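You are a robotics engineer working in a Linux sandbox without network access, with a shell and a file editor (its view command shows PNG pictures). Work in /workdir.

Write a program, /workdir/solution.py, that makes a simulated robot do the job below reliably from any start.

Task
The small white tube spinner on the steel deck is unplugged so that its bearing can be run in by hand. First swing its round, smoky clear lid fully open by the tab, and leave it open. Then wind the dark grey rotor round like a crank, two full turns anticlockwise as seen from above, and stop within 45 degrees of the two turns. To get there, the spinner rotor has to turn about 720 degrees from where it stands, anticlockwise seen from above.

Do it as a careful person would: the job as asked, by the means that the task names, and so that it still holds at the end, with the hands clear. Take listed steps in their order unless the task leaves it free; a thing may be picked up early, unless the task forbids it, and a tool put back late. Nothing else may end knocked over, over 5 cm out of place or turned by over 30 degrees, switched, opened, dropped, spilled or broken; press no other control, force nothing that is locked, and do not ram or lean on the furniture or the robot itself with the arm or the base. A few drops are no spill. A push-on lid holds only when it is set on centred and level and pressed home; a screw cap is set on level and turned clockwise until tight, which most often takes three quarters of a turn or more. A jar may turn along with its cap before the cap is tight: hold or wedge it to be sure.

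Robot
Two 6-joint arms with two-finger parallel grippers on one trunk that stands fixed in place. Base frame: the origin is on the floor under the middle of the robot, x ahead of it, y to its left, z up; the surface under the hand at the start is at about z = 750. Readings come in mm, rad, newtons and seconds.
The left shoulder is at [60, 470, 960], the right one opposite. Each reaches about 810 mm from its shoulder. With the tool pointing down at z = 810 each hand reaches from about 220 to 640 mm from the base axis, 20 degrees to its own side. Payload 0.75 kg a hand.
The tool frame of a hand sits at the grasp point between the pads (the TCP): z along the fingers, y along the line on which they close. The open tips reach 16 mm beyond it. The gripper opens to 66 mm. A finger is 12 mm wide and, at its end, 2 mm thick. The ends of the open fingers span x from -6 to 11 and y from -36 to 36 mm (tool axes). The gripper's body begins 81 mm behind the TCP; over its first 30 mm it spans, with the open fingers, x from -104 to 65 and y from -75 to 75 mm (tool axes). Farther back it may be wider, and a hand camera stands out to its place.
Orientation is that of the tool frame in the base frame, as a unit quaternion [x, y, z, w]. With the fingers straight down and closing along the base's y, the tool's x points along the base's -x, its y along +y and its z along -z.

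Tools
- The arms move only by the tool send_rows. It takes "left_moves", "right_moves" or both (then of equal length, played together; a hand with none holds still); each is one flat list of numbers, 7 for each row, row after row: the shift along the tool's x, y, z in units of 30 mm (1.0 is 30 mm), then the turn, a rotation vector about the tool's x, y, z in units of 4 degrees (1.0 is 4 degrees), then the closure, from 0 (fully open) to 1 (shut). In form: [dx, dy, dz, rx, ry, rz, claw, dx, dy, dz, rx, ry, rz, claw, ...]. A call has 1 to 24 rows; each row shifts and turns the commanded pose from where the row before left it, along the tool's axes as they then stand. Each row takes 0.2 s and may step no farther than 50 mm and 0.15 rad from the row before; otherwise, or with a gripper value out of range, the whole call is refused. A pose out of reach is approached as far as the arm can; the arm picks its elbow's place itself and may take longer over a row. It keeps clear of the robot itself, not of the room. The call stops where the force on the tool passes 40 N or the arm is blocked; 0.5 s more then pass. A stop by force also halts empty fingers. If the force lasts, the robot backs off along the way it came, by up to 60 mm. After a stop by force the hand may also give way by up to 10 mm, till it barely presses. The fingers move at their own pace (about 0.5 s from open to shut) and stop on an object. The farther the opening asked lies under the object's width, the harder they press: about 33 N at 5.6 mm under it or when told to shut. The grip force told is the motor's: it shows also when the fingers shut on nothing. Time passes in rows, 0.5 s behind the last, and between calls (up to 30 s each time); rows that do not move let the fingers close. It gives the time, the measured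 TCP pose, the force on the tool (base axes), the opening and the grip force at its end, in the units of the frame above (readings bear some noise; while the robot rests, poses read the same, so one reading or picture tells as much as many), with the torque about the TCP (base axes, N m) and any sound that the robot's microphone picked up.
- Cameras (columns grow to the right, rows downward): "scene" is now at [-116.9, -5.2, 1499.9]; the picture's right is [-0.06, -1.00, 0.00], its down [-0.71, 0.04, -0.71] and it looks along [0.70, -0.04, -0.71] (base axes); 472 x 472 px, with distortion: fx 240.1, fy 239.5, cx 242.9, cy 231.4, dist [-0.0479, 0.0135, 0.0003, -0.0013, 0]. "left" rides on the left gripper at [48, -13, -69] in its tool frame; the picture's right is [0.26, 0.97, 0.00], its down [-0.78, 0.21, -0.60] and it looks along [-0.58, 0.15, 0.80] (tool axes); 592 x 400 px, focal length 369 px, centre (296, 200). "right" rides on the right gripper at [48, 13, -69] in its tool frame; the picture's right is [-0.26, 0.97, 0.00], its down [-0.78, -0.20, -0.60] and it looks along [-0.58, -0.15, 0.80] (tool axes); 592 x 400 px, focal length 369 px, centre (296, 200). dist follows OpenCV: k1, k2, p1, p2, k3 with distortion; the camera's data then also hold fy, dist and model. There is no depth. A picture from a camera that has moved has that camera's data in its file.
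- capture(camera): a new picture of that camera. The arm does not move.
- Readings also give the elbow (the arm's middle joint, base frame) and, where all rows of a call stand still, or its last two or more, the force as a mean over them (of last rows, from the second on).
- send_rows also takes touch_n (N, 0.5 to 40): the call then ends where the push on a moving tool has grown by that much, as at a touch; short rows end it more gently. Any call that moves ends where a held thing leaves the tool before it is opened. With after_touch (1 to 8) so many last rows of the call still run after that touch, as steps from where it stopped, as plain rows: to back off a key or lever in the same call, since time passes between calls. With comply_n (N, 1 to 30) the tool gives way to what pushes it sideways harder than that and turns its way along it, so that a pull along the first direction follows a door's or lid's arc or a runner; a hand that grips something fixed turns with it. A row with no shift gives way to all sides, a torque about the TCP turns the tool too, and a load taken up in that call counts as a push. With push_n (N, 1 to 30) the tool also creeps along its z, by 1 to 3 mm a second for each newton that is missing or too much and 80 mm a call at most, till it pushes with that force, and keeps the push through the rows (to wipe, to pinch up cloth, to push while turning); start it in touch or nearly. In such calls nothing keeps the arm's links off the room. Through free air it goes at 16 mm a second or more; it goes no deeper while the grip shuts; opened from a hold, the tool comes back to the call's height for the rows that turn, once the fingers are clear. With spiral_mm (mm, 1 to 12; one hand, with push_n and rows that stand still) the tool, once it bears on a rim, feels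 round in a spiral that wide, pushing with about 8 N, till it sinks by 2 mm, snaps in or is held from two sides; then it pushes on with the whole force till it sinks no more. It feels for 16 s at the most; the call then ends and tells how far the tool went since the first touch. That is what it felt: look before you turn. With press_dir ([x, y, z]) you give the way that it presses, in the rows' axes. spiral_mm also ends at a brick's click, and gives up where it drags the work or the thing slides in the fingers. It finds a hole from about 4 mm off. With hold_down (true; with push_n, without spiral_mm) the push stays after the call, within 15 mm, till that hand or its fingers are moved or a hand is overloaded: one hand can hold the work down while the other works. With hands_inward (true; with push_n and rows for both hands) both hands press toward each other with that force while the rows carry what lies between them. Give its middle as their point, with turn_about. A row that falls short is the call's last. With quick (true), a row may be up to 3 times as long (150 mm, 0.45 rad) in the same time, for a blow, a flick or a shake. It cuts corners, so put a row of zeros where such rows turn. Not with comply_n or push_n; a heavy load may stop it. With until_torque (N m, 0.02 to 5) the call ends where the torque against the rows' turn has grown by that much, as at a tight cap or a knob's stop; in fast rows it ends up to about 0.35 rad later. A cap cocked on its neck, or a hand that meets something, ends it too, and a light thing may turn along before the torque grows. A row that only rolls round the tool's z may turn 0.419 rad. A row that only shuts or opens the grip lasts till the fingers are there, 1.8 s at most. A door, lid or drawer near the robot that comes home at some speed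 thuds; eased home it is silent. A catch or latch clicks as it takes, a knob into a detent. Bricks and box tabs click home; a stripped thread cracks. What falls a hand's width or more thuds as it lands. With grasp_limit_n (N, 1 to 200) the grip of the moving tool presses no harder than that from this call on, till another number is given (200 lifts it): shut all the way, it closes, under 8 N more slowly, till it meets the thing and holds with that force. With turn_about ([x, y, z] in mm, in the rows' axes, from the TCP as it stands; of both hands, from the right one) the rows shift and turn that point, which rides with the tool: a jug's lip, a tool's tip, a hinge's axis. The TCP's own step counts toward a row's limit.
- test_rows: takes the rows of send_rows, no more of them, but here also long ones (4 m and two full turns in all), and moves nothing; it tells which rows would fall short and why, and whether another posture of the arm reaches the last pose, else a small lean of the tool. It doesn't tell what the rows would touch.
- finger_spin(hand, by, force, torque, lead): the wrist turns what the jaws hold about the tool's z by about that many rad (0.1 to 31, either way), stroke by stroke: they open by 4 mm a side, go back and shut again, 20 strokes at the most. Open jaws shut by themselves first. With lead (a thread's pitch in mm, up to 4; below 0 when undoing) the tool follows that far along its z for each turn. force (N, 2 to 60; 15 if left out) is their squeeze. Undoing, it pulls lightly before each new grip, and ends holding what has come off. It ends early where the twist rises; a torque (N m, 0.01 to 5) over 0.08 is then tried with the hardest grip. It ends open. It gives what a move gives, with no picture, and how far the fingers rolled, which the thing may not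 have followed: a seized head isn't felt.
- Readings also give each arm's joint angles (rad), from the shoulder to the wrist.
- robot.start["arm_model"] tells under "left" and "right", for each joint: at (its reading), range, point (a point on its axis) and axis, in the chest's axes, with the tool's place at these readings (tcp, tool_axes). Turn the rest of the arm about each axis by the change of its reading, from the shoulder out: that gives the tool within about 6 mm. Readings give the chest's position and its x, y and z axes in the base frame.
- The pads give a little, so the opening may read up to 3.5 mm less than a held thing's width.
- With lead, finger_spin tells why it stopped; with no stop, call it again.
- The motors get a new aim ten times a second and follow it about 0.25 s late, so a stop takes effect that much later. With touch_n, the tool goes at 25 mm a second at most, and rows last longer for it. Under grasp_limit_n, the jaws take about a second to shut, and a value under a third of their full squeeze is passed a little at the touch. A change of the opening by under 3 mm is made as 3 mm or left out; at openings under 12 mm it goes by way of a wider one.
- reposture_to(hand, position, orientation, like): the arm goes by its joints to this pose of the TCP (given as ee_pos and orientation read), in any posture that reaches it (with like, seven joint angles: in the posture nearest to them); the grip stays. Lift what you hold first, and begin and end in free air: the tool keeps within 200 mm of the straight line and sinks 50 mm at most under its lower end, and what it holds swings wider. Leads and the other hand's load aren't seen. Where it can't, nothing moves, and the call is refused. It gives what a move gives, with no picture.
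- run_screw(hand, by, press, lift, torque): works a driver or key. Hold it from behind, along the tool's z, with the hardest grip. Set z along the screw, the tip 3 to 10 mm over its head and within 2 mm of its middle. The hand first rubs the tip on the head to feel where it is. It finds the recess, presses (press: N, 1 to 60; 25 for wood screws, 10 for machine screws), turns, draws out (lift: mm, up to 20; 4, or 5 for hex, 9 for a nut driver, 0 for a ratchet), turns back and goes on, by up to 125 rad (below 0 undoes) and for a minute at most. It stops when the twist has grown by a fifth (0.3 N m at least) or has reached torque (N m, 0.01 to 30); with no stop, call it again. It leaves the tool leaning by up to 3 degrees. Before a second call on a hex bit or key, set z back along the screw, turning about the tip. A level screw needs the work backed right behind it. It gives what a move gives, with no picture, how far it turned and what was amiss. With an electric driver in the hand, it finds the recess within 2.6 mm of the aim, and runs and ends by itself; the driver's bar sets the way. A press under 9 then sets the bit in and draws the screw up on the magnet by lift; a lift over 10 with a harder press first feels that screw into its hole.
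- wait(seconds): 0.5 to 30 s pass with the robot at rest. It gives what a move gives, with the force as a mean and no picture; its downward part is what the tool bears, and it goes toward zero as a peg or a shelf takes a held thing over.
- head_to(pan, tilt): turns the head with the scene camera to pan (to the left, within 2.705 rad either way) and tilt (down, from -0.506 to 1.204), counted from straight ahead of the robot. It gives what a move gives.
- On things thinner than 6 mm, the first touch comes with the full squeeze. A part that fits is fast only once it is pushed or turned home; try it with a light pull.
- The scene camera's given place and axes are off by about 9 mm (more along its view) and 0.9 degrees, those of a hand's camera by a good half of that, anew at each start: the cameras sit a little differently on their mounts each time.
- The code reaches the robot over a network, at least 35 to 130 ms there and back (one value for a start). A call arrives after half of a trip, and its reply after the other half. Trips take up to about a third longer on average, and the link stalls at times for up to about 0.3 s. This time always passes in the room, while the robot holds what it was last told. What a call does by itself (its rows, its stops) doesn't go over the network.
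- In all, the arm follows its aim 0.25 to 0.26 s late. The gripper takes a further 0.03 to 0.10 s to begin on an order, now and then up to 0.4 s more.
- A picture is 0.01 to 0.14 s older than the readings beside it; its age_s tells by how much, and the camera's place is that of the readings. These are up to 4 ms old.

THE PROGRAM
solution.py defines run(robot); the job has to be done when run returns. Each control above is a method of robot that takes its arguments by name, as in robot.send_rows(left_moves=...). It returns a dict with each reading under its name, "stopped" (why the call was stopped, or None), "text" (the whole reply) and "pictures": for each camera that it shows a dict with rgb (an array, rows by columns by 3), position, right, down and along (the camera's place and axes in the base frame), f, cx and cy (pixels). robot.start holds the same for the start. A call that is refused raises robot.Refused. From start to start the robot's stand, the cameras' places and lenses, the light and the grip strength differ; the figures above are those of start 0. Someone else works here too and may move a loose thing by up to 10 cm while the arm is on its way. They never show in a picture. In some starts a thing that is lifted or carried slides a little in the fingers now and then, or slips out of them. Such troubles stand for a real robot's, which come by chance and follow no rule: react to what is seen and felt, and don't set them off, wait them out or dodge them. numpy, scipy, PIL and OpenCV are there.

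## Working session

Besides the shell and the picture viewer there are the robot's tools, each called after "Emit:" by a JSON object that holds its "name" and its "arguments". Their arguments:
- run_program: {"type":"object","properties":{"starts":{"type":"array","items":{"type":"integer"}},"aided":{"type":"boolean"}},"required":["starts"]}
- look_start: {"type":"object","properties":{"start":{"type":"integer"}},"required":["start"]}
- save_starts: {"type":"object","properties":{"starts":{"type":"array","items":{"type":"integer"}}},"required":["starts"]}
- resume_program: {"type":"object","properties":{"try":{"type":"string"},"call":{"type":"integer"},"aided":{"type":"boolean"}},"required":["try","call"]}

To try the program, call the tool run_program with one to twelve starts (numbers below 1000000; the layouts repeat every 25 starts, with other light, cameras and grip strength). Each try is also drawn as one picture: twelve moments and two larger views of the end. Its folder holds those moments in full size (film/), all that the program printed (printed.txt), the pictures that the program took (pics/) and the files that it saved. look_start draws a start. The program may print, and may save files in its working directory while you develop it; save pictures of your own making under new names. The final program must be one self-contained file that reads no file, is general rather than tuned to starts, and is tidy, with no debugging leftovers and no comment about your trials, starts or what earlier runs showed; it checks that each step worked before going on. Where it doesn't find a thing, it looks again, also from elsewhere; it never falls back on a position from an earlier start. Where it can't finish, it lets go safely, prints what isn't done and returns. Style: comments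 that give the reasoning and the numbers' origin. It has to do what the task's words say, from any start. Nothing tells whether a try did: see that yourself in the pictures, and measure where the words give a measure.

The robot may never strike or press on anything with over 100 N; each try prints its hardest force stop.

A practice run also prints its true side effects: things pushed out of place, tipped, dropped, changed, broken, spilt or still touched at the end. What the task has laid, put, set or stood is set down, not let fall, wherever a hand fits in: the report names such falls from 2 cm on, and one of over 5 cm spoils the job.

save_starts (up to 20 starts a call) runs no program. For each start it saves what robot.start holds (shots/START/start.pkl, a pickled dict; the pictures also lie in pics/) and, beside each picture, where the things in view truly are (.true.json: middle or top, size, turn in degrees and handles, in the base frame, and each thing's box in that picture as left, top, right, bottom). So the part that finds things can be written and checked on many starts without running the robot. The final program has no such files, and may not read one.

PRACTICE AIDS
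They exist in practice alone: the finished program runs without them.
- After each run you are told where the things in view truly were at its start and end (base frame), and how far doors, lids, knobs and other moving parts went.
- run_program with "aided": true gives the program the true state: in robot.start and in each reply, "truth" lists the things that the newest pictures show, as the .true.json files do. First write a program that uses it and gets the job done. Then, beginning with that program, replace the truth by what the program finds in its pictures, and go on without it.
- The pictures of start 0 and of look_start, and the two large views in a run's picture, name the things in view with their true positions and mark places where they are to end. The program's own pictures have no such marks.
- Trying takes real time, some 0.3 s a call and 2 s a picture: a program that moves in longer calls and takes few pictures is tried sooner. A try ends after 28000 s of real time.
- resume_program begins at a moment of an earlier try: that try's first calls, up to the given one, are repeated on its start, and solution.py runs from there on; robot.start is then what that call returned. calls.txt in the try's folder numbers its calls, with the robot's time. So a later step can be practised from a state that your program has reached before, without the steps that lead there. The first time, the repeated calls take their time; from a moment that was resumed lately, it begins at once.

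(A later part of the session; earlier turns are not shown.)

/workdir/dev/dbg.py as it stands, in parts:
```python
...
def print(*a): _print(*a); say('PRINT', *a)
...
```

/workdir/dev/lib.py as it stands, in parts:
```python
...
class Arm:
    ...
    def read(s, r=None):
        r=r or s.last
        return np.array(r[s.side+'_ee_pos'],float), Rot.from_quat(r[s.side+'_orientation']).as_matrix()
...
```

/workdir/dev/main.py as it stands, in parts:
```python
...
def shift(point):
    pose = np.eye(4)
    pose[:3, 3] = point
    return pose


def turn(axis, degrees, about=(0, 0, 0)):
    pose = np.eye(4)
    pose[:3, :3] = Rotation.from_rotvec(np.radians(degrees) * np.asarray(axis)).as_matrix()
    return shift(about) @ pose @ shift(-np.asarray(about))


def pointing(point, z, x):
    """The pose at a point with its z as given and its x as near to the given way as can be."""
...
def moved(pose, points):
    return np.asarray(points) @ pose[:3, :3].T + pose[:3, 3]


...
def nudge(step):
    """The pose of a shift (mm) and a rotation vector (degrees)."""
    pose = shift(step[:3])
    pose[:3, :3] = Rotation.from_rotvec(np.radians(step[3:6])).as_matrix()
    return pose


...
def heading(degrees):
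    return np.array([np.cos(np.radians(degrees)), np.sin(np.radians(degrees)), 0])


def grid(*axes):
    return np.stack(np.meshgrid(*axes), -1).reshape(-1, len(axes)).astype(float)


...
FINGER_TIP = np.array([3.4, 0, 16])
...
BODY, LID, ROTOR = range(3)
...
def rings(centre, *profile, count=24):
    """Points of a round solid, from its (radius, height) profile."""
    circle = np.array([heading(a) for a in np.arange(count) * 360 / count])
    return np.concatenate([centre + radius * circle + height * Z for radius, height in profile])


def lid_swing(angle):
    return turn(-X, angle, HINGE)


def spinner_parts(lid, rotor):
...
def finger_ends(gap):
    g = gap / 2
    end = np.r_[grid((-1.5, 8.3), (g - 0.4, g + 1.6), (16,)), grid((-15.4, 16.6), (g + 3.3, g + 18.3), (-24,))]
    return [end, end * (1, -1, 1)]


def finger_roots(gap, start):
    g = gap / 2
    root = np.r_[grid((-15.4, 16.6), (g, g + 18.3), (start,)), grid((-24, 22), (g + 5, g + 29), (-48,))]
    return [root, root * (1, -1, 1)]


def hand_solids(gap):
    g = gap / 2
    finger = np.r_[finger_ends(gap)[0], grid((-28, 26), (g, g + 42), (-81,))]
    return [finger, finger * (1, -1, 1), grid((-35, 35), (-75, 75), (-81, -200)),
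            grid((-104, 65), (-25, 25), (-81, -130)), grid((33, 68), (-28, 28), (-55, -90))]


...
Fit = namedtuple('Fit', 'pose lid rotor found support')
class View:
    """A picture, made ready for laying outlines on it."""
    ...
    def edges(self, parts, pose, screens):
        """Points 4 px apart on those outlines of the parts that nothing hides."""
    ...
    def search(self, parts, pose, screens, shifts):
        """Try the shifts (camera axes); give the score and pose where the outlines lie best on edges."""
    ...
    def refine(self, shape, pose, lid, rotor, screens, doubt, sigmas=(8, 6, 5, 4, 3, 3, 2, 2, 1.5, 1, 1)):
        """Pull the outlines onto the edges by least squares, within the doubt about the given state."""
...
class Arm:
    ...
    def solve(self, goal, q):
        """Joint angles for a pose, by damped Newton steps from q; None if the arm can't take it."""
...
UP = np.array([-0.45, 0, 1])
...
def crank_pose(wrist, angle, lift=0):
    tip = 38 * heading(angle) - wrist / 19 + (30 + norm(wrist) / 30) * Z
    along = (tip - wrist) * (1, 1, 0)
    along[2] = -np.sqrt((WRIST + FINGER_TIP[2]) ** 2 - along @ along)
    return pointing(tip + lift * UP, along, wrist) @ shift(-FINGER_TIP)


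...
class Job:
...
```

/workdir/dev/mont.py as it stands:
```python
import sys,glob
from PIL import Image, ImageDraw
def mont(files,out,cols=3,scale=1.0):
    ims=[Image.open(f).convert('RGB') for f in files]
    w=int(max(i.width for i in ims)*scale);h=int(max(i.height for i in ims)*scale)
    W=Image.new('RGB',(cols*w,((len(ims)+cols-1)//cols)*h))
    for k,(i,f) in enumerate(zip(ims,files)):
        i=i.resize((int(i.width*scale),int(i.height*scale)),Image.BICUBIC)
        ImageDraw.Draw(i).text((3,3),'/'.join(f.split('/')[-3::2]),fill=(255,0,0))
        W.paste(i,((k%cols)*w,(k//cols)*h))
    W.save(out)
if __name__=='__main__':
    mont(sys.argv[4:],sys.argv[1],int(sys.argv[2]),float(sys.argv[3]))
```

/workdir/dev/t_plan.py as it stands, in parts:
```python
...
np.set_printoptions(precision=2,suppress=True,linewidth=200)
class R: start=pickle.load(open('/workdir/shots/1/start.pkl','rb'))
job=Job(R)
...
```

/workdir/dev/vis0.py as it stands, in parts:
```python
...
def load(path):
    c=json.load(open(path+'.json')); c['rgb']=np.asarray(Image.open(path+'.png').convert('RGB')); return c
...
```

```bash
cd /workdir && grep "fit s=" runs/009_start3/log.txt | sed -n 17,60p | awk '{print $1, $(NF-12),$(NF-11),$(NF-10),$(NF-9),$(NF-8),$(NF-7)}' | tr '\n' ';'; echo; tail -12 runs/009_start3/log.txt | cut -c1-200; python3 dev/mont.py z.png 3 1 runs/009_start3/fit_026*.jpg runs/009_start3/fit_028*.jpg runs/009_start4/fit_025*.jpg runs/009_start4/fit_069*.jpg runs/009_start4/fit_072*.jpg runs/009_start4/fit_093*.jpg runs/009_start3/fit_082*.jpg runs/009_start3/fit_085*.jpg runs/009_start3/fit_088*.jpg
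```

```text
#44 TRUE lid 102.1 rotor -0.0 at;#46 TRUE lid 102.1 rotor -0.0 at;#50 TRUE lid 102.1 rotor -0.0 at;#55 TRUE lid 102.1 rotor -0.0 at;#58 TRUE lid 102.1 rotor -0.0 at;#64 TRUE lid 102.1 rotor 11.6 at;#67 TRUE lid 102.2 rotor 46.1 at;#70 TRUE lid 102.3 rotor 74.2 at;#73 TRUE lid 102.4 rotor 103.1 at;#76 TRUE lid 102.4 rotor 129.3 at;#79 TRUE lid 102.5 rotor 163.4 at;#82 TRUE lid 102.6 rotor 200.4 at;#85 TRUE lid 102.7 rotor 235.6 at;#88 TRUE lid 102.7 rotor 262.0 at;#91 TRUE lid 102.8 rotor 298.2 at;#94 TRUE lid 102.8 rotor 311.1 at;#97 TRUE lid 102.8 rotor 339.4 at;#100 TRUE lid 102.9 rotor 374.6 at;#103 TRUE lid 103.0 rotor 404.3 at;#106 TRUE lid 103.1 rotor 432.9 at;#109 TRUE lid 103.1 rotor 462.2 at;#112 TRUE lid 103.2 rotor 488.5 at;#115 TRUE lid 103.3 rotor 525.2 at;#118 TRUE lid 103.4 rotor 567.4 at;#121 TRUE lid 103.5 rotor 600.9 at;#124 TRUE lid 103.5 rotor 638.4 at;#127 TRUE lid 103.6 rotor 657.6 at;#130 TRUE lid 103.6 rotor 670.8 at;#133 TRUE lid 103.7 rotor 702.2 at;#136 TRUE lid 103.8 rotor 719.9 at;#139 TRUE lid 103.8 rotor 720.3 at;
   look left frame-true [-0.7  0.2 -1.5] moved [-0.4 -0.2 -0.6] yaw 0.6 skew(base) [ 1.5 -0.7 -0. ] tcp [-140.2  110.5  179.7] q [0.93, 0.2, 1.58, -0.12, 1.08, 0.16]
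#134 t=180 r err [ 0.5 -0.5 -3.1] dq [-2  3  5  1 -6 -1] way [0 0 0 0 0 1] lead [  0 -32   0  -8 -10   4] F [6.5, 5.9, -4.3] T 0.42 gap 0.0 23.7
#135 t=181 r err [0.7 1.3 0.1] dq [-2  3 -3  5 -4 -5] way [0 0 0 0 0 1] lead [  0 -32   0  -8 -10   4] F [21.4, 23.5, -1.4] T 0.40 gap 0.0 23.3
#136 fit s=0.86 [100 107  70] [100 147  76] lid 103.3 rotor 719.1 TRUE lid 103.8 rotor 719.9 at [500.0, 0.0, 812.0] yaw -90.0 tilt 0
   look left frame-true [-0.6  0.1 -1.2] moved [ 0.1 -0.1  0.3] yaw 0.7 skew(base) [ 1.5 -0.7 -0. ] tcp [-140.2  110.7  179.4] q [0.93, 0.2, 1.58, -0.12, 1.08, 0.16]
#137 t=185 r err [-0.8 -0.2 -4. ] dq [ 1  9 -3 -2  7 -1] way [1 0 0 0 1 1] lead [  4 -38   1  -8   1   4] F [1.2, 0.3, -7.9] T 0.41 gap 0.0 23.7
#138 t=189 r err [-2.8 -3.   8.3] dq [  0 -26  -2  -3   8  -3] way [0 0 1 1 1 1] lead [  0 -26  11  -3  -1   5] F [8.6, 9.9, 4.7] T 0.40 gap 65.6 0.0
#139 fit s=0.81 [ 91 114  91] [117 147 101] lid 103.7 rotor 719.9 TRUE lid 103.8 rotor 720.3 at [500.0, 0.0, 812.0] yaw -90.0 tilt 0
   look left frame-true [-0.2 -0.7 -0.7] moved [ 0.4 -0.8  0.4] yaw 0.7 skew(base) [ 1.3 -0.8 -0. ] tcp [-140.6  111.6  178.9] q [0.93, 0.2, 1.58, -0.12, 1.08, 0.16]
PRINT Done: lid at 104 degrees, rotor wound by 720 degrees.
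#140 t=191 l err [-1.1 -0.9 -0.8] dq [-1  3  1  8  1  0] way [0 0 1 1 1 1] lead [ -2 -21  13   0   8   7] F [10.2, -10.7, 4.9] T 0.36 gap 65.8 0.0
#141 t=192 r err [-2.6 -2.6  4.1] dq [ -2 -20   7  -1   1   6] way [0 1 1 1 0 1] lead [  1  16   9  -3 -11   3] F [1.2, -0.4, 4.9] T 0.39 gap 65.6 0.2
```

View /workdir/z.png

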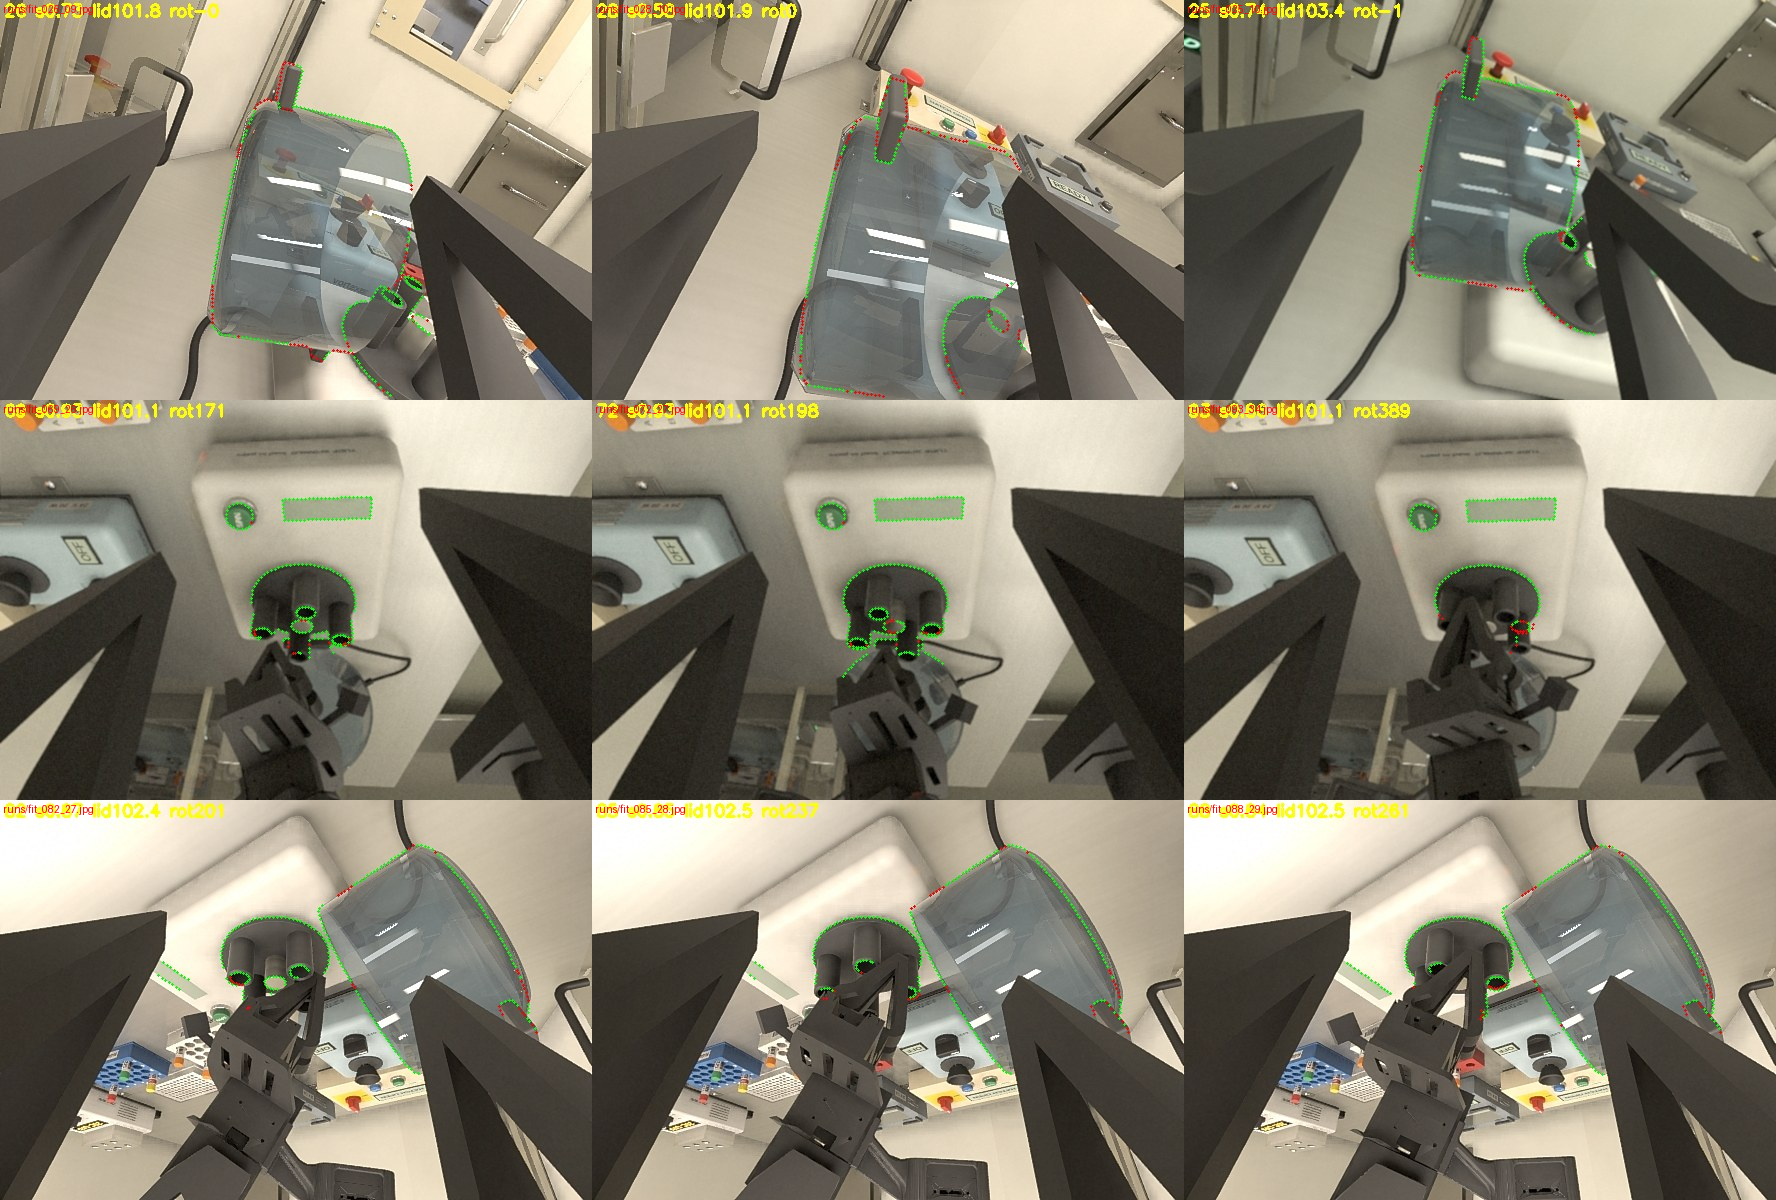

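```bash
cd /workdir && cat > dev/calls.py <<'EOF'
import pickle,sys,numpy as np
np.set_printoptions(precision=1,suppress=True,linewidth=200)
st,C,F=pickle.load(open(f'/workdir/runs/{sys.argv[1]}/log.pkl','rb')); side=sys.argv[4] if len(sys.argv)>4 else 'left'
for i in range(int(sys.argv[2]),int(sys.argv[3])+1):
    n,kw,r=C[i-1]; T={x['name']:x for x in r.get('truth') or []}
    print(i,n,{k:(v if not k.endswith('moves') else (len(v)//7,round(v[-1],2))) for k,v in kw.items()},'t',r.get('t'),r.get(side+'_ee_pos'),'gap',r.get(side+'_finger_gap'),'gf',r.get(side+'_grasp_force'),'F',r.get(side+'_wrist_force'),'T',r.get(side+'_torque'),'lid',T.get('spinner lid',{}).get('now'),r.get('stopped'),[l for l in r['text'].split('\n') if 'sound' in l or 'heard' in l])
EOF
python3 dev/calls.py 009_start3 26 37; echo; python3 dev/calls.py 009_start5 24 37;  ls runs/009_start3/film; cat runs/009_start3/calls.txt | sed -n 26,38p | cut -c1-200
```

```text
26 capture {'camera': 'left'} t None None gap None gf None F None T None lid 101.3 None []
27 send_rows {'left_moves': (4, 0.0)} t 53.2 [440.3, 161.7, 944.5] gap 65.9 gf 0.0 F [-2.3, 1.6, -9.4] T [0.02, -0.3, 0.09] lid 101.3 None []
28 capture {'camera': 'left'} t None None gap None gf None F None T None lid 101.3 None []
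29 send_rows {'left_moves': (1, 0.55)} t 56.4 [441.7, 160.7, 945.9] gap 29.9 gf 0.0 F [-0.9, -0.2, -8.2] T [0.05, -0.18, 0.01] lid 101.3 None []
30 send_rows {'left_moves': (7, 0.55)} t 58.3 [489.2, 154.7, 935.8] gap 29.8 gf 0.0 F [-14.2, 12.1, 7.8] T [-0.12, -0.23, 0.17] lid 101.3 None []
31 send_rows {'left_moves': (1, 0.55)} t 59.1 [490.6, 154.5, 935.9] gap 29.8 gf 0.0 F [-12.9, 12.5, 7.6] T [-0.14, -0.16, -0.13] lid 101.4 None []
32 send_rows {'left_moves': (1, 0.55)} t 60.0 [490.6, 157.9, 934.3] gap 29.6 gf 0.0 F [-0.9, -4.2, 8.4] T [-0.36, 0.49, -0.44] lid 103.0 None []
33 send_rows {'left_moves': (1, 1.0), 'grasp_limit_n': 8} t 66.1 [490.6, 159.7, 933.0] gap 18.3 gf 5.0 F [-1.8, -4.1, 5.8] T [-0.32, -0.02, 0.26] lid 104.9 None []
34 send_rows {'left_moves': (1, 0.55)} t 67.4 [490.5, 160.5, 934.7] gap 29.5 gf 0.2 F [-4.6, 6.0, 1.7] T [-0.11, 0.19, -0.38] lid 101.2 None []
35 send_rows {'left_moves': (9, 0.55)} t 69.8 [392.5, 163.2, 949.4] gap 29.8 gf 0.0 F [7.8, -12.2, -9.3] T [0.04, 0.31, -0.31] lid 102.1 None []
36 send_rows {'left_moves': (1, 0.0)} t 71.2 [392.2, 163.6, 949.2] gap 65.8 gf 0.1 F [-1.2, 1.0, -1.4] T [0.07, -0.31, 0.11] lid 102.1 None []
37 send_rows {'left_moves': (3, 0.0)} t 72.3 [390.1, 164.3, 999.3] gap 65.8 gf 0.1 F [-0.8, 1.6, -9.7] T [0.05, -0.32, 0.2] lid 102.1 None []

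24 send_rows {'left_moves': (1, 0.0)} t 50.1 [341.8, 210.0, 957.5] gap 65.6 gf 0.0 F [4.9, -9.7, -8.3] T [0.01, -0.15, -0.03] lid 102.1 None []
25 capture {'camera': 'left'} t None None gap None gf None F None T None lid 102.1 None []
26 send_rows {'left_moves': (3, 0.0)} t 51.8 [393.8, 221.9, 953.0] gap 65.6 gf 0.0 F [-6.4, 9.0, 3.7] T [0.05, -0.31, 0.27] lid 102.1 None []
27 capture {'camera': 'left'} t None None gap None gf None F None T None lid 102.1 None []
28 send_rows {'left_moves': (1, 0.55)} t 54.8 [395.1, 221.1, 953.1] gap 30.1 gf 0.0 F [-2.5, 5.9, 3.5] T [0.01, 0.0, -0.09] lid 102.1 None []
29 send_rows {'left_moves': (6, 0.55)} t 56.6 [439.7, 220.0, 946.5] gap 30.1 gf 0.0 F [-7.5, 8.9, 5.3] T [-0.04, -0.34, 0.3] lid 102.1 None []
30 send_rows {'left_moves': (1, 0.55)} t 57.4 [441.1, 220.0, 946.8] gap 30.1 gf 0.0 F [-6.0, 8.9, 4.9] T [0.0, 0.4, -0.31] lid 102.1 None []
31 send_rows {'left_moves': (1, 1.0), 'grasp_limit_n': 8} t 59.6 [442.2, 219.9, 947.5] gap 6.7 gf 20.0 F [-2.0, 2.9, 2.1] T [-0.09, -0.28, 0.1] lid 103.2 None []
32 send_rows {'left_moves': (2, 1.0)} t 60.5 [441.6, 224.6, 944.9] gap 6.7 gf 20.7 F [6.1, -8.6, 8.6] T [0.23, 0.63, -0.05] lid 105.0 None []
33 send_rows {'left_moves': (1, 0.55)} t 61.5 [441.3, 229.1, 940.4] gap 29.8 gf 0.2 F [2.9, -3.0, 6.0] T [0.0, 0.39, -0.29] lid 105.0 None []
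34 send_rows {'left_moves': (9, 0.55)} t 63.9 [343.1, 220.1, 947.7] gap 29.8 gf 0.1 F [5.4, -9.6, -8.4] T [0.02, 0.4, -0.33] lid 105.0 None []
35 send_rows {'left_moves': (1, 0.0)} t 64.8 [342.6, 220.9, 948.0] gap 65.6 gf 0.2 F [5.8, -10.4, -8.8] T [0.0, 0.4, -0.25] lid 105.0 None []
36 capture {'camera': 'left'} t None None gap None gf None F None T None lid 105.0 None []
37 send_rows {'left_moves': (3, 0.0)} t 66.7 [339.5, 220.4, 999.6] gap 65.6 gf 0.0 F [-0.9, 2.9, -9.6] T [0.03, -0.38, 0.19] lid 105.0 None []
00_0s.png
01_6s.png
02_32s.png
03_43s.png
04_66s.png
05_78s.png
06_96s.png
07_111s.png
08_130s.png
09_146s.png
10_172s.png
11_192s.png
26 51.4 s capture
27 53.2 s send_rows
28 53.3 s capture
29 56.4 s send_rows
30 58.3 s send_rows
31 59.1 s send_rows
32 60.0 s send_rows
33 66.1 s send_rows
34 67.4 s send_rows
35 69.8 s send_rows
36 71.2 s send_rows
37 72.3 s send_rows
38 77.7 s send_rows
```

View /workdir/runs/009_start3/film.png

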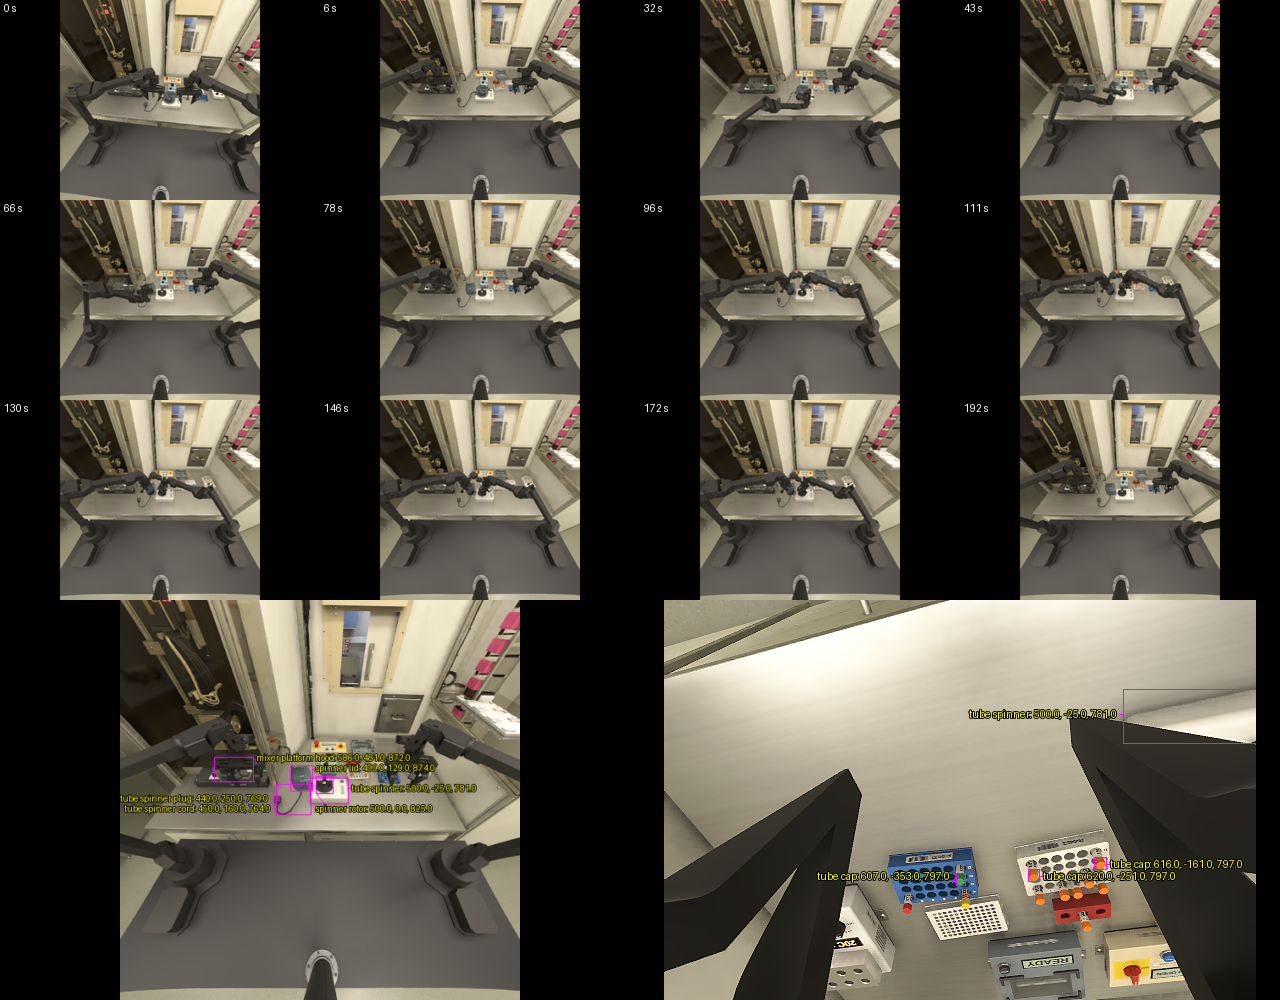

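```bash
cd /workdir/dev && cat > t_close.py <<'EOF'
import pickle,sys,glob,time
from main import *
np.set_printoptions(precision=1,suppress=True,linewidth=200)
rng=np.random.default_rng(0)
for run in sys.argv[1:]:
    st,C,F=pickle.load(open(f'/workdir/runs/{run}/log.pkl','rb')); N=pickle.load(open(f'/workdir/runs/{run}/near.pkl','rb')); T={}; TT=[]
    for n,kw,r in C:
        for x in r.get('truth') or []: T[x['name']]=x
        TT.append(T.get('spinner lid',{}).get('now'))
    for n,(pose,screens,reach,lids,rotor,free),fit in N:
        fit=Fit(**fit); tab=lambda f: moved(f.pose@lid_swing(f.lid),(0,-72,60))
        if norm(tab(fit))>190 or inv(fit.pose)[0,3]>-100 or n>40: continue
        v=View(C[n-1][2]['pictures'][C[n-1][1]['camera']]); out=[]
        for k in range(24):
            about=moved(lid_swing(fit.lid),(0,-72,60))
            p=fit.pose@shift(about)@nudge(rng.normal(size=6)*[2,2,2,1.5,1.5,1.5])@shift(-about)
            out.append(v.refine(spinner_parts,p,fit.lid,fit.rotor,screens,(20,20,20,4,4,4,5 if free and fit.lid>1 else .5,10),(5,4,3,3,2,2,1.5,1,1)))
        out.sort(key=lambda f:-f.support); R=(fit.pose@lid_swing(fit.lid))[:3,:3]
        print(run,n,'d %.0f'%norm(tab(fit)),'true lid',TT[n-1],'logged s %.2f lid %.1f'%(fit.support,fit.lid),'| best',*['%.2f lid %.1f %s'%(f.support,f.lid,R.T@(tab(f)-tab(fit))) for f in out[:3]],'| median %.2f'%out[12].support,flush=True)
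EOF
(python3 t_close.py 009_start3 009_start4 009_start5 > /tmp/a.txt & python3 t_close.py 009_start7 009_start11 009_start12 > /tmp/b.txt; wait; cat /tmp/a.txt /tmp/b.txt)
cat > t_clear.py <<'EOF'
from main import *
def pose(wrist,angle,roll,lift=0):
    tip = 38 * heading(angle) - wrist / 19 + (30 + norm(wrist) / 30) * Z
    along = (tip - wrist) * (1, 1, 0); along[2] = -np.sqrt(216 ** 2 - along @ along)
    return pointing(tip + lift * UP, along, heading(roll)) @ shift(-FINGER_TIP)
def clear(wrist,roll,lid=105):
    pts=moved(lid_swing(lid),np.r_[rings(0,*[(65,z) for z in range(0,71,10)],count=96),grid((-15,0,15),(-81,-70),(56,62))]); best=(999,0,0)
    for lift in (0,20,40,60):
      for a in range(0,360,10):
        p=moved(inv(pose(wrist,a,roll,lift)),pts)
        for lo,hi in (((-35,-75,-112),(35,75,-81)),((-104,-25,-130),(65,25,-81)),((-25,-42,-81),(25,42,-48)),((-35,-35,-200),(35,35,-81))):
            d=norm(np.maximum(0,np.maximum(lo-p,p-hi)),axis=1).min()
            if d<best[0]: best=(round(d,1),a,lift)
    return best
for d,b,roll in [(35,195,195),(35,195,180),(35,195,225),(35,195,240),(60,210,210),(65,205,205),(70,210,210),(50,220,220),(60,225,225),(35,230,230),(80,230,230),(75,215,215),(90,210,210)]:
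    w=d*heading(b); print(d,b,roll,clear(w,roll),clear(w,roll,101.5),[round(max(norm(moved(shift((*C,812))@pose(w,a,roll),-200*Z)-(60,470,960)) for a in range(0,360,45))) for C in ((450,50),(450,100))])
EOF
python3 t_clear.py
```

```text
009_start3 9 d 140 true lid -0.0 logged s 0.69 lid -0.2 | best 0.71 lid -0.3 [-0.4  0.2 -0. ] 0.70 lid -0.1 [ 0.1  0.6 -0.2] 0.70 lid -0.3 [-0.5  0.2 -0. ] | median 0.66
009_start3 26 d 187 true lid 101.3 logged s 0.73 lid 101.8 | best 0.74 lid 102.2 [0.2 0.  0.2] 0.73 lid 102.0 [-0.2 -0.   0.1] 0.73 lid 102.0 [-0.1  0.   0.1] | median 0.72
009_start3 28 d 141 true lid 101.3 logged s 0.58 lid 101.9 | best 0.65 lid 101.8 [-2.1 -0.7  0.2] 0.64 lid 101.9 [-2.6 -1.3  0.3] 0.64 lid 101.9 [-2.3 -0.9  0.2] | median 0.58
009_start4 11 d 143 true lid -0.0 logged s 0.71 lid -0.1 | best 0.72 lid -0.1 [-0. -0.  0.] 0.72 lid -0.1 [-0. -0. -0.] 0.72 lid -0.1 [-0. -0.  0.] | median 0.71
009_start5 9 d 176 true lid -0.0 logged s 0.70 lid 0.2 | best 0.70 lid 0.2 [ 0.2  0.2 -0.1] 0.70 lid 0.2 [ 0.5  0.4 -0.3] 0.70 lid 0.2 [ 0.1  0.1 -0. ] | median 0.69
009_start5 11 d 127 true lid -0.0 logged s 0.63 lid -0.0 | best 0.66 lid -0.2 [-1.1 -0.7  0.2] 0.66 lid -0.2 [-1.  -0.7  0.2] 0.66 lid -0.2 [-1.  -0.8  0.1] | median 0.64
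009_start5 25 d 177 true lid 102.1 logged s 0.62 lid 101.7 | best 0.63 lid 102.1 [-0.4 -0.4  0.1] 0.63 lid 102.3 [-0.4 -0.4  0.1] 0.63 lid 102.1 [-0.4 -0.4  0.1] | median 0.62
009_start5 27 d 133 true lid 102.1 logged s 0.68 lid 102.1 | best 0.70 lid 102.4 [-0.1 -0.   0. ] 0.70 lid 102.3 [ 0.   0.1 -0. ] 0.69 lid 102.3 [ 0.2  0.3 -0. ] | median 0.65
009_start5 36 d 178 true lid 105.0 logged s 0.68 lid 105.7 | best 0.70 lid 105.9 [ 0.1 -0.1  0.1] 0.70 lid 105.7 [0.1 0.  0. ] 0.70 lid 106.8 [ 0.4 -0.1  0.1] | median 0.68
009_start7 11 d 144 true lid -0.0 logged s 0.72 lid -0.2 | best 0.72 lid -0.2 [-0. -0.  0.] 0.72 lid -0.2 [-0. -0.  0.] 0.72 lid -0.2 [-0. -0. -0.] | median 0.71
009_start7 27 d 144 true lid 99.1 logged s 0.76 lid 100.3 | best 0.77 lid 100.4 [ 0.  0. -0.] 0.76 lid 100.4 [-0. -0.  0.] 0.76 lid 100.4 [-0. -0.  0.] | median 0.75
009_start11 9 d 142 true lid -0.0 logged s 0.76 lid -0.2 | best 0.76 lid -0.2 [-0. -0.  0.] 0.76 lid -0.2 [-0. -0.  0.] 0.76 lid -0.2 [-0. -0.  0.] | median 0.72
009_start11 23 d 190 true lid 97.9 logged s 0.66 lid 97.5 | best 0.79 lid 97.7 [-3.6 -1.   0.4] 0.79 lid 97.7 [-3.5 -0.9  0.4] 0.79 lid 97.7 [-3.7 -1.   0.4] | median 0.78
009_start11 25 d 140 true lid 97.9 logged s 0.63 lid 97.5 | best 0.78 lid 97.7 [-4.  -1.8  0.6] 0.77 lid 97.6 [-3.6 -1.4  0.5] 0.77 lid 97.7 [-3.9 -1.7  0.6] | median 0.75
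009_start11 33 d 181 true lid 105.0 logged s 0.72 lid 105.6 | best 0.74 lid 105.8 [ 0.  -0.   0.1] 0.73 lid 105.6 [0.1 0.  0. ] 0.73 lid 105.7 [-0.1 -0.1  0. ] | median 0.72
009_start12 11 d 136 true lid -0.0 logged s 0.67 lid -0.0 | best 0.68 lid -0.0 [-0.2 -0.2  0.1] 0.68 lid -0.1 [-0.3 -0.4  0.2] 0.68 lid -0.1 [-0.2 -0.2  0.1] | median 0.64
009_start12 25 d 187 true lid 99.7 logged s 0.75 lid 99.5 | best 0.75 lid 99.4 [ 0.2  0.1 -0. ] 0.75 lid 99.5 [ 0. -0. -0.] 0.74 lid 99.5 [ 0. -0. -0.] | median 0.74
009_start12 27 d 144 true lid 99.7 logged s 0.66 lid 99.8 | best 0.70 lid 100.1 [-0.4 -0.3  0.1] 0.68 lid 100.1 [-0.2 -0.1  0.1] 0.68 lid 100.1 [-0.2 -0.1  0.1] | median 0.66
009_start12 35 d 189 true lid 105.0 logged s 0.73 lid 105.3 | best 0.76 lid 105.5 [ 0.2  0.  -0. ] 0.75 lid 105.5 [0.2 0.  0. ] 0.75 lid 105.4 [ 0.4  0.1 -0. ] | median 0.73
35 195 195 (np.float64(9.7), 60, 0) (np.float64(2.8), 50, 0) [568, 531]
35 195 180 (np.float64(9.0), 60, 0) (np.float64(1.8), 50, 0) [568, 532]
35 195 225 (np.float64(5.9), 50, 0) (np.float64(0.5), 50, 0) [566, 529]
35 195 240 (np.float64(0.0), 180, 0) (np.float64(0.0), 170, 0) [565, 529]
60 210 210 (np.float64(16.5), 50, 0) (np.float64(9.3), 40, 0) [572, 533]
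65 205 205 (np.float64(16.2), 50, 0) (np.float64(8.9), 40, 0) [566, 527]
70 210 210 (np.float64(19.1), 50, 0) (np.float64(11.8), 40, 0) [570, 532]
50 220 220 (np.float64(17.9), 50, 0) (np.float64(10.7), 50, 0) [581, 543]
60 225 225 (np.float64(24.4), 50, 0) (np.float64(17.1), 50, 0) [586, 548]
35 230 230 (np.float64(12.3), 170, 0) (np.float64(6.1), 180, 0) [586, 549]
80 230 230 (np.float64(35.6), 50, 0) (np.float64(28.6), 50, 0) [595, 556]
75 215 215 (np.float64(22.9), 50, 0) (np.float64(15.6), 50, 0) [576, 537]
90 210 210 (np.float64(24.2), 50, 0) (np.float64(17.0), 50, 0) [568, 528]
```

```bash
cd /workdir/dev && cat > t_vis.py <<'EOF'
import pickle
from main import *
np.set_printoptions(precision=2,suppress=True,linewidth=200)
class R: start=pickle.load(open('/workdir/shots/1/start.pkl','rb'))
job=Job(R); v=View(R.start['pictures']['left'])
def cam(b,e,d=320):
    away = np.cos(np.radians(e)) * heading(b) + np.sin(np.radians(e)) * Z
    return pointing(30 * Z + d * away, -away, np.cross(Z, -away))
for eye,wrist,Cs,bs in ((job.arms[1],np.array([-60,-35,0.]),[(450,50),(450,100),(450,200),(520,170)],(255,265,280,295,310)),(job.arms[0],np.array([-64,-55,0.]),[(500,0),(450,50),(500,-100),(600,0)],(135,150,165))):
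  for b in bs:
    for e in (28,37):
        pose=inv(cam(b,e)); n=[]
        for a in range(0,360,10):
            sc=[moved(inv(eye.mount), s) for s in finger_ends(66) + finger_roots(66, -24)]+[moved(pose@crank_pose(wrist,a),s) for s in hand_solids(0)]
            ed=v.edges(spinner_parts(105,a+35),pose,sc); n.append((ed.group==ROTOR).sum())
        st=[]
        for C in Cs:
            g=shift((*C,812))@cam(b,e)@inv(eye.mount); q=eye.solve(g,eye.q); st.append((round(norm(moved(g,-200*Z)-eye.shoulder)),None if q is None else round(q[4],2)))
        print(eye.side,b,e,'min',sorted(n)[:5],'median',np.median(n),st,'tcp',(cam(b,e)@inv(eye.mount))[:3,3].round())
EOF
python3 t_vis.py | sed 's/np.int64//g; s/np.float64//g'
cat > t_close2.py <<'EOF'
import pickle,sys,glob,time
from main import *
np.set_printoptions(precision=1,suppress=True,linewidth=200)
for run in sys.argv[1:]:
    st,C,F=pickle.load(open(f'/workdir/runs/{run}/log.pkl','rb')); N=pickle.load(open(f'/workdir/runs/{run}/near.pkl','rb'))
    for n,(pose,screens,reach,lids,rotor,free),fit in N:
        fit=Fit(**fit); tab=lambda f: moved(f.pose@lid_swing(f.lid),(0,-72,60))
        if norm(tab(fit))>190 or inv(fit.pose)[0,3]>-100 or n>40: continue
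        v=View(C[n-1][2]['pictures'][C[n-1][1]['camera']]); out=[]; t0=time.time()
        for dz,rz in grid((-5,0,5),(-2,0,2)):
            p=shift(dz*Z)@turn(Z,rz)@fit.pose
            out.append(v.refine(spinner_parts,p,fit.lid,fit.rotor,screens,(20,20,20,4,4,4,5 if free and fit.lid>1 else .5,10),(4,3,2,2,1.5,1,1)))
        f=max(out,key=lambda f:f.support); R=(fit.pose@lid_swing(fit.lid))[:3,:3]
        print(run,n,'logged %.2f'%fit.support,(100*np.array([f.support for f in out])).round().astype(int),R.T@(tab(f)-tab(fit)),'%.2fs'%(time.time()-t0),flush=True)
EOF
python3 t_close2.py 009_start3 009_start5 009_start11 009_start12
```

```text
right 255 28 min [(21), (21), (22), (25), (26)] median 63.5 [(425, (0.85)), (454, (0.87)), (522, (0.97)), (547, (1.07))] tcp [ -55. -206.  137.]
right 255 37 min [(9), (12), (13), (13), (16)] median 45.0 [(478, (1.13)), (509, (1.18)), (579, (1.38)), (600, (1.55))] tcp [ -50. -187.  169.]
right 265 28 min [(23), (24), (25), (27), (28)] median 68.0 [(459, (0.99)), (485, (1.01)), (548, (1.11)), (578, (1.26))] tcp [ -18. -212.  137.]
right 265 37 min [(16), (16), (16), (16), (18)] median 55.0 [(504, (1.23)), (533, (1.28)), (598, (1.54)), (625, None)] tcp [ -16. -193.  169.]
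right 280 28 min [(50), (51), (53), (54), (55)] median 72.0 [(524, (1.26)), (548, (1.29)), (604, (1.55)), (641, None)] tcp [  37. -210.  137.]
right 280 37 min [(16), (17), (18), (20), (22)] median 64.5 [(555, (1.44)), (581, (1.52)), (642, None), (674, None)] tcp [  34. -191.  169.]
right 295 28 min [(55), (55), (58), (60), (61)] median 78.5 [(598, (1.67)), (620, None), (674, None), (713, None)] tcp [  90. -193.  137.]
right 295 37 min [(34), (36), (40), (41), (42)] median 71.5 [(614, None), (639, None), (698, None), (732, None)] tcp [  82. -175.  169.]
right 310 28 min [(51), (54), (54), (57), (59)] median 74.0 [(672, None), (695, None), (750, None), (789, None)] tcp [ 137. -163.  137.]
right 310 37 min [(38), (41), (41), (46), (46)] median 73.0 [(675, None), (701, None), (760, None), (795, None)] tcp [ 125. -148.  169.]
left 135 28 min [(51), (52), (54), (55), (55)] median 81.5 [(395, (0.69)), (332, (0.64)), (468, (0.81)), (462, (0.79))] tcp [-141.  142.  130.]
left 135 37 min [(32), (33), (33), (33), (38)] median 72.0 [(455, (1.03)), (393, (0.96)), (527, (1.17)), (521, (1.16))] tcp [-128.  129.  160.]
left 150 28 min [(37), (37), (38), (43), (48)] median 79.5 [(414, (0.78)), (352, (0.74)), (497, (0.95)), (469, (0.82))] tcp [-173.  101.  130.]
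left 150 37 min [(13), (14), (16), (18), (24)] median 54.0 [(469, (1.08)), (408, (1.01)), (548, (1.27)), (526, (1.18))] tcp [-157.   91.  160.]
left 165 28 min [(13), (14), (15), (18), (20)] median 61.0 [(459, (0.98)), (399, (0.93)), (548, (1.2)), (504, (0.99))] tcp [-193.   52.  130.]
left 165 37 min [(7), (9), (12), (13), (15)] median 49.5 [(503, (1.21)), (443, (1.12)), (587, (1.5)), (552, (1.3))] tcp [-176.   48.  160.]
009_start3 9 logged 0.69 [67 72 65 66 68 72 61 60 67] [-0.4  0.2 -0.1] 0.11s
009_start3 26 logged 0.73 [75 76 76 73 73 71 73 73 72] [0.4 0.1 0.2] 0.24s
009_start3 28 logged 0.58 [59 61 63 63 60 55 62 57 56] [ 1.   0.7 -0.1] 0.23s
009_start5 9 logged 0.70 [66 67 54 69 69 69 49 61 60] [-0.  -0.1  0. ] 0.11s
009_start5 11 logged 0.63 [48 63 51 65 67 58 53 65 36] [-0.9 -0.6  0.1] 0.12s
009_start5 25 logged 0.62 [62 62 52 63 63 63 62 63 61] [-0.4 -0.3  0. ] 0.24s
009_start5 27 logged 0.68 [62 67 61 62 66 59 63 70 60] [-0.1 -0.1  0. ] 0.24s
009_start5 36 logged 0.68 [69 69 68 68 68 68 70 69 70] [ 0.4 -0.2 -0.1] 0.24s
009_start11 9 logged 0.76 [75 75 53 75 76 72 57 76 39] [-0.  -0.1  0. ] 0.12s
009_start11 23 logged 0.66 [79 78 76 79 78 78 79 78 76] [-3.8 -1.1  0.4] 0.24s
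009_start11 25 logged 0.63 [75 63 57 75 66 56 75 65 61] [-4.4 -2.2  0.7] 0.23s
009_start11 33 logged 0.72 [73 73 73 73 72 71 72 71 68] [-0.  -0.   0.1] 0.23s
009_start12 11 logged 0.67 [67 67 53 67 67 57 48 67 40] [-0.2 -0.3  0.1] 0.12s
009_start12 25 logged 0.75 [73 74 75 73 74 75 73 74 74] [ 0.2  0.1 -0. ] 0.24s
009_start12 27 logged 0.66 [66 68 59 63 66 60 61 67 62] [-0.3 -0.2  0.1] 0.24s
009_start12 35 logged 0.73 [73 73 74 73 74 74 73 73 74] [ 0.2  0.1 -0. ] 0.24s
```

```bash
cd /workdir && python3 - <<'EOF'
import re,glob,numpy as np
for run in sorted(glob.glob('runs/009*')):
    L=open(run+'/log.txt').read().split('\n'); seq=[]; cur=[]; prev=''; n=0
    for l in L:
        if 'err' in l and 'gap 0.0' in l: n+=1
        m=re.search(r'fit s.*TRUE lid \S+ rotor (\S+)',l)
        if m:
            if n in (2,4): cur.append(float(m[1]))
            elif cur: seq.append(cur); cur=[]
            if not cur: r0=float(m[1])
            if len(cur)==1: cur.insert(0,r0)
            n=0
    for c in seq:
        c=np.array(c); print(run,np.round(30*np.arange(len(c))-(c-c[0])).astype(int)[:-1].tolist())
    T=[float(x) for x in re.findall(r' T (\S+) gap 0.0','\n'.join(L))]; print('   torque max',max(T))
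EOF
```

```text
runs/009_start11 [0, 15, 15, 23, 24, 12, 11, 14, 13, 12, 16, 18]
runs/009_start11 [0, -1, 1, 1, 3, -1, 1, -2, 1, 4, 3, -1]
   torque max 0.48
runs/009_start12 [0, 14, 13, 10, 22, 14, 11, 14, 13, 12, 18, 20, 13, 13, 14, 15, 20, 21, 12, 17, 14, 10, 16, 16, 11]
   torque max 0.5
runs/009_start3 [0, 18, 14, 16, 17, 21, 17, 10, 4, 8, 2, 19, 21, 15, 16, 17, 18, 22, 15, 3, -1, -8, 2, 19, 18]
   torque max 0.44
runs/009_start4 [0, 6, 5, 7, 12, 5, 8, 12, 10, 13, 17, 17, 9, 8]
runs/009_start4 [0, 10, 6, 5, 11, 10, 8, 14, 14, 10, 14]
   torque max 0.41
runs/009_start5 [0, 13, 16, 30, 33, 28, 22, 14, 10, 9, 17, 14, 11, 16, 23, 30, 33, 27, 22, 15, 14, 12, 14, 14, 10]
   torque max 0.51
runs/009_start7 [0, 8, 3, 7, 9, 3, 5, 15, 13, 11, 15, 15, 8, 9, 7, 7, 11, 3, 7, 16, 11, 10, 15, 11, 7]
   torque max 0.48
```

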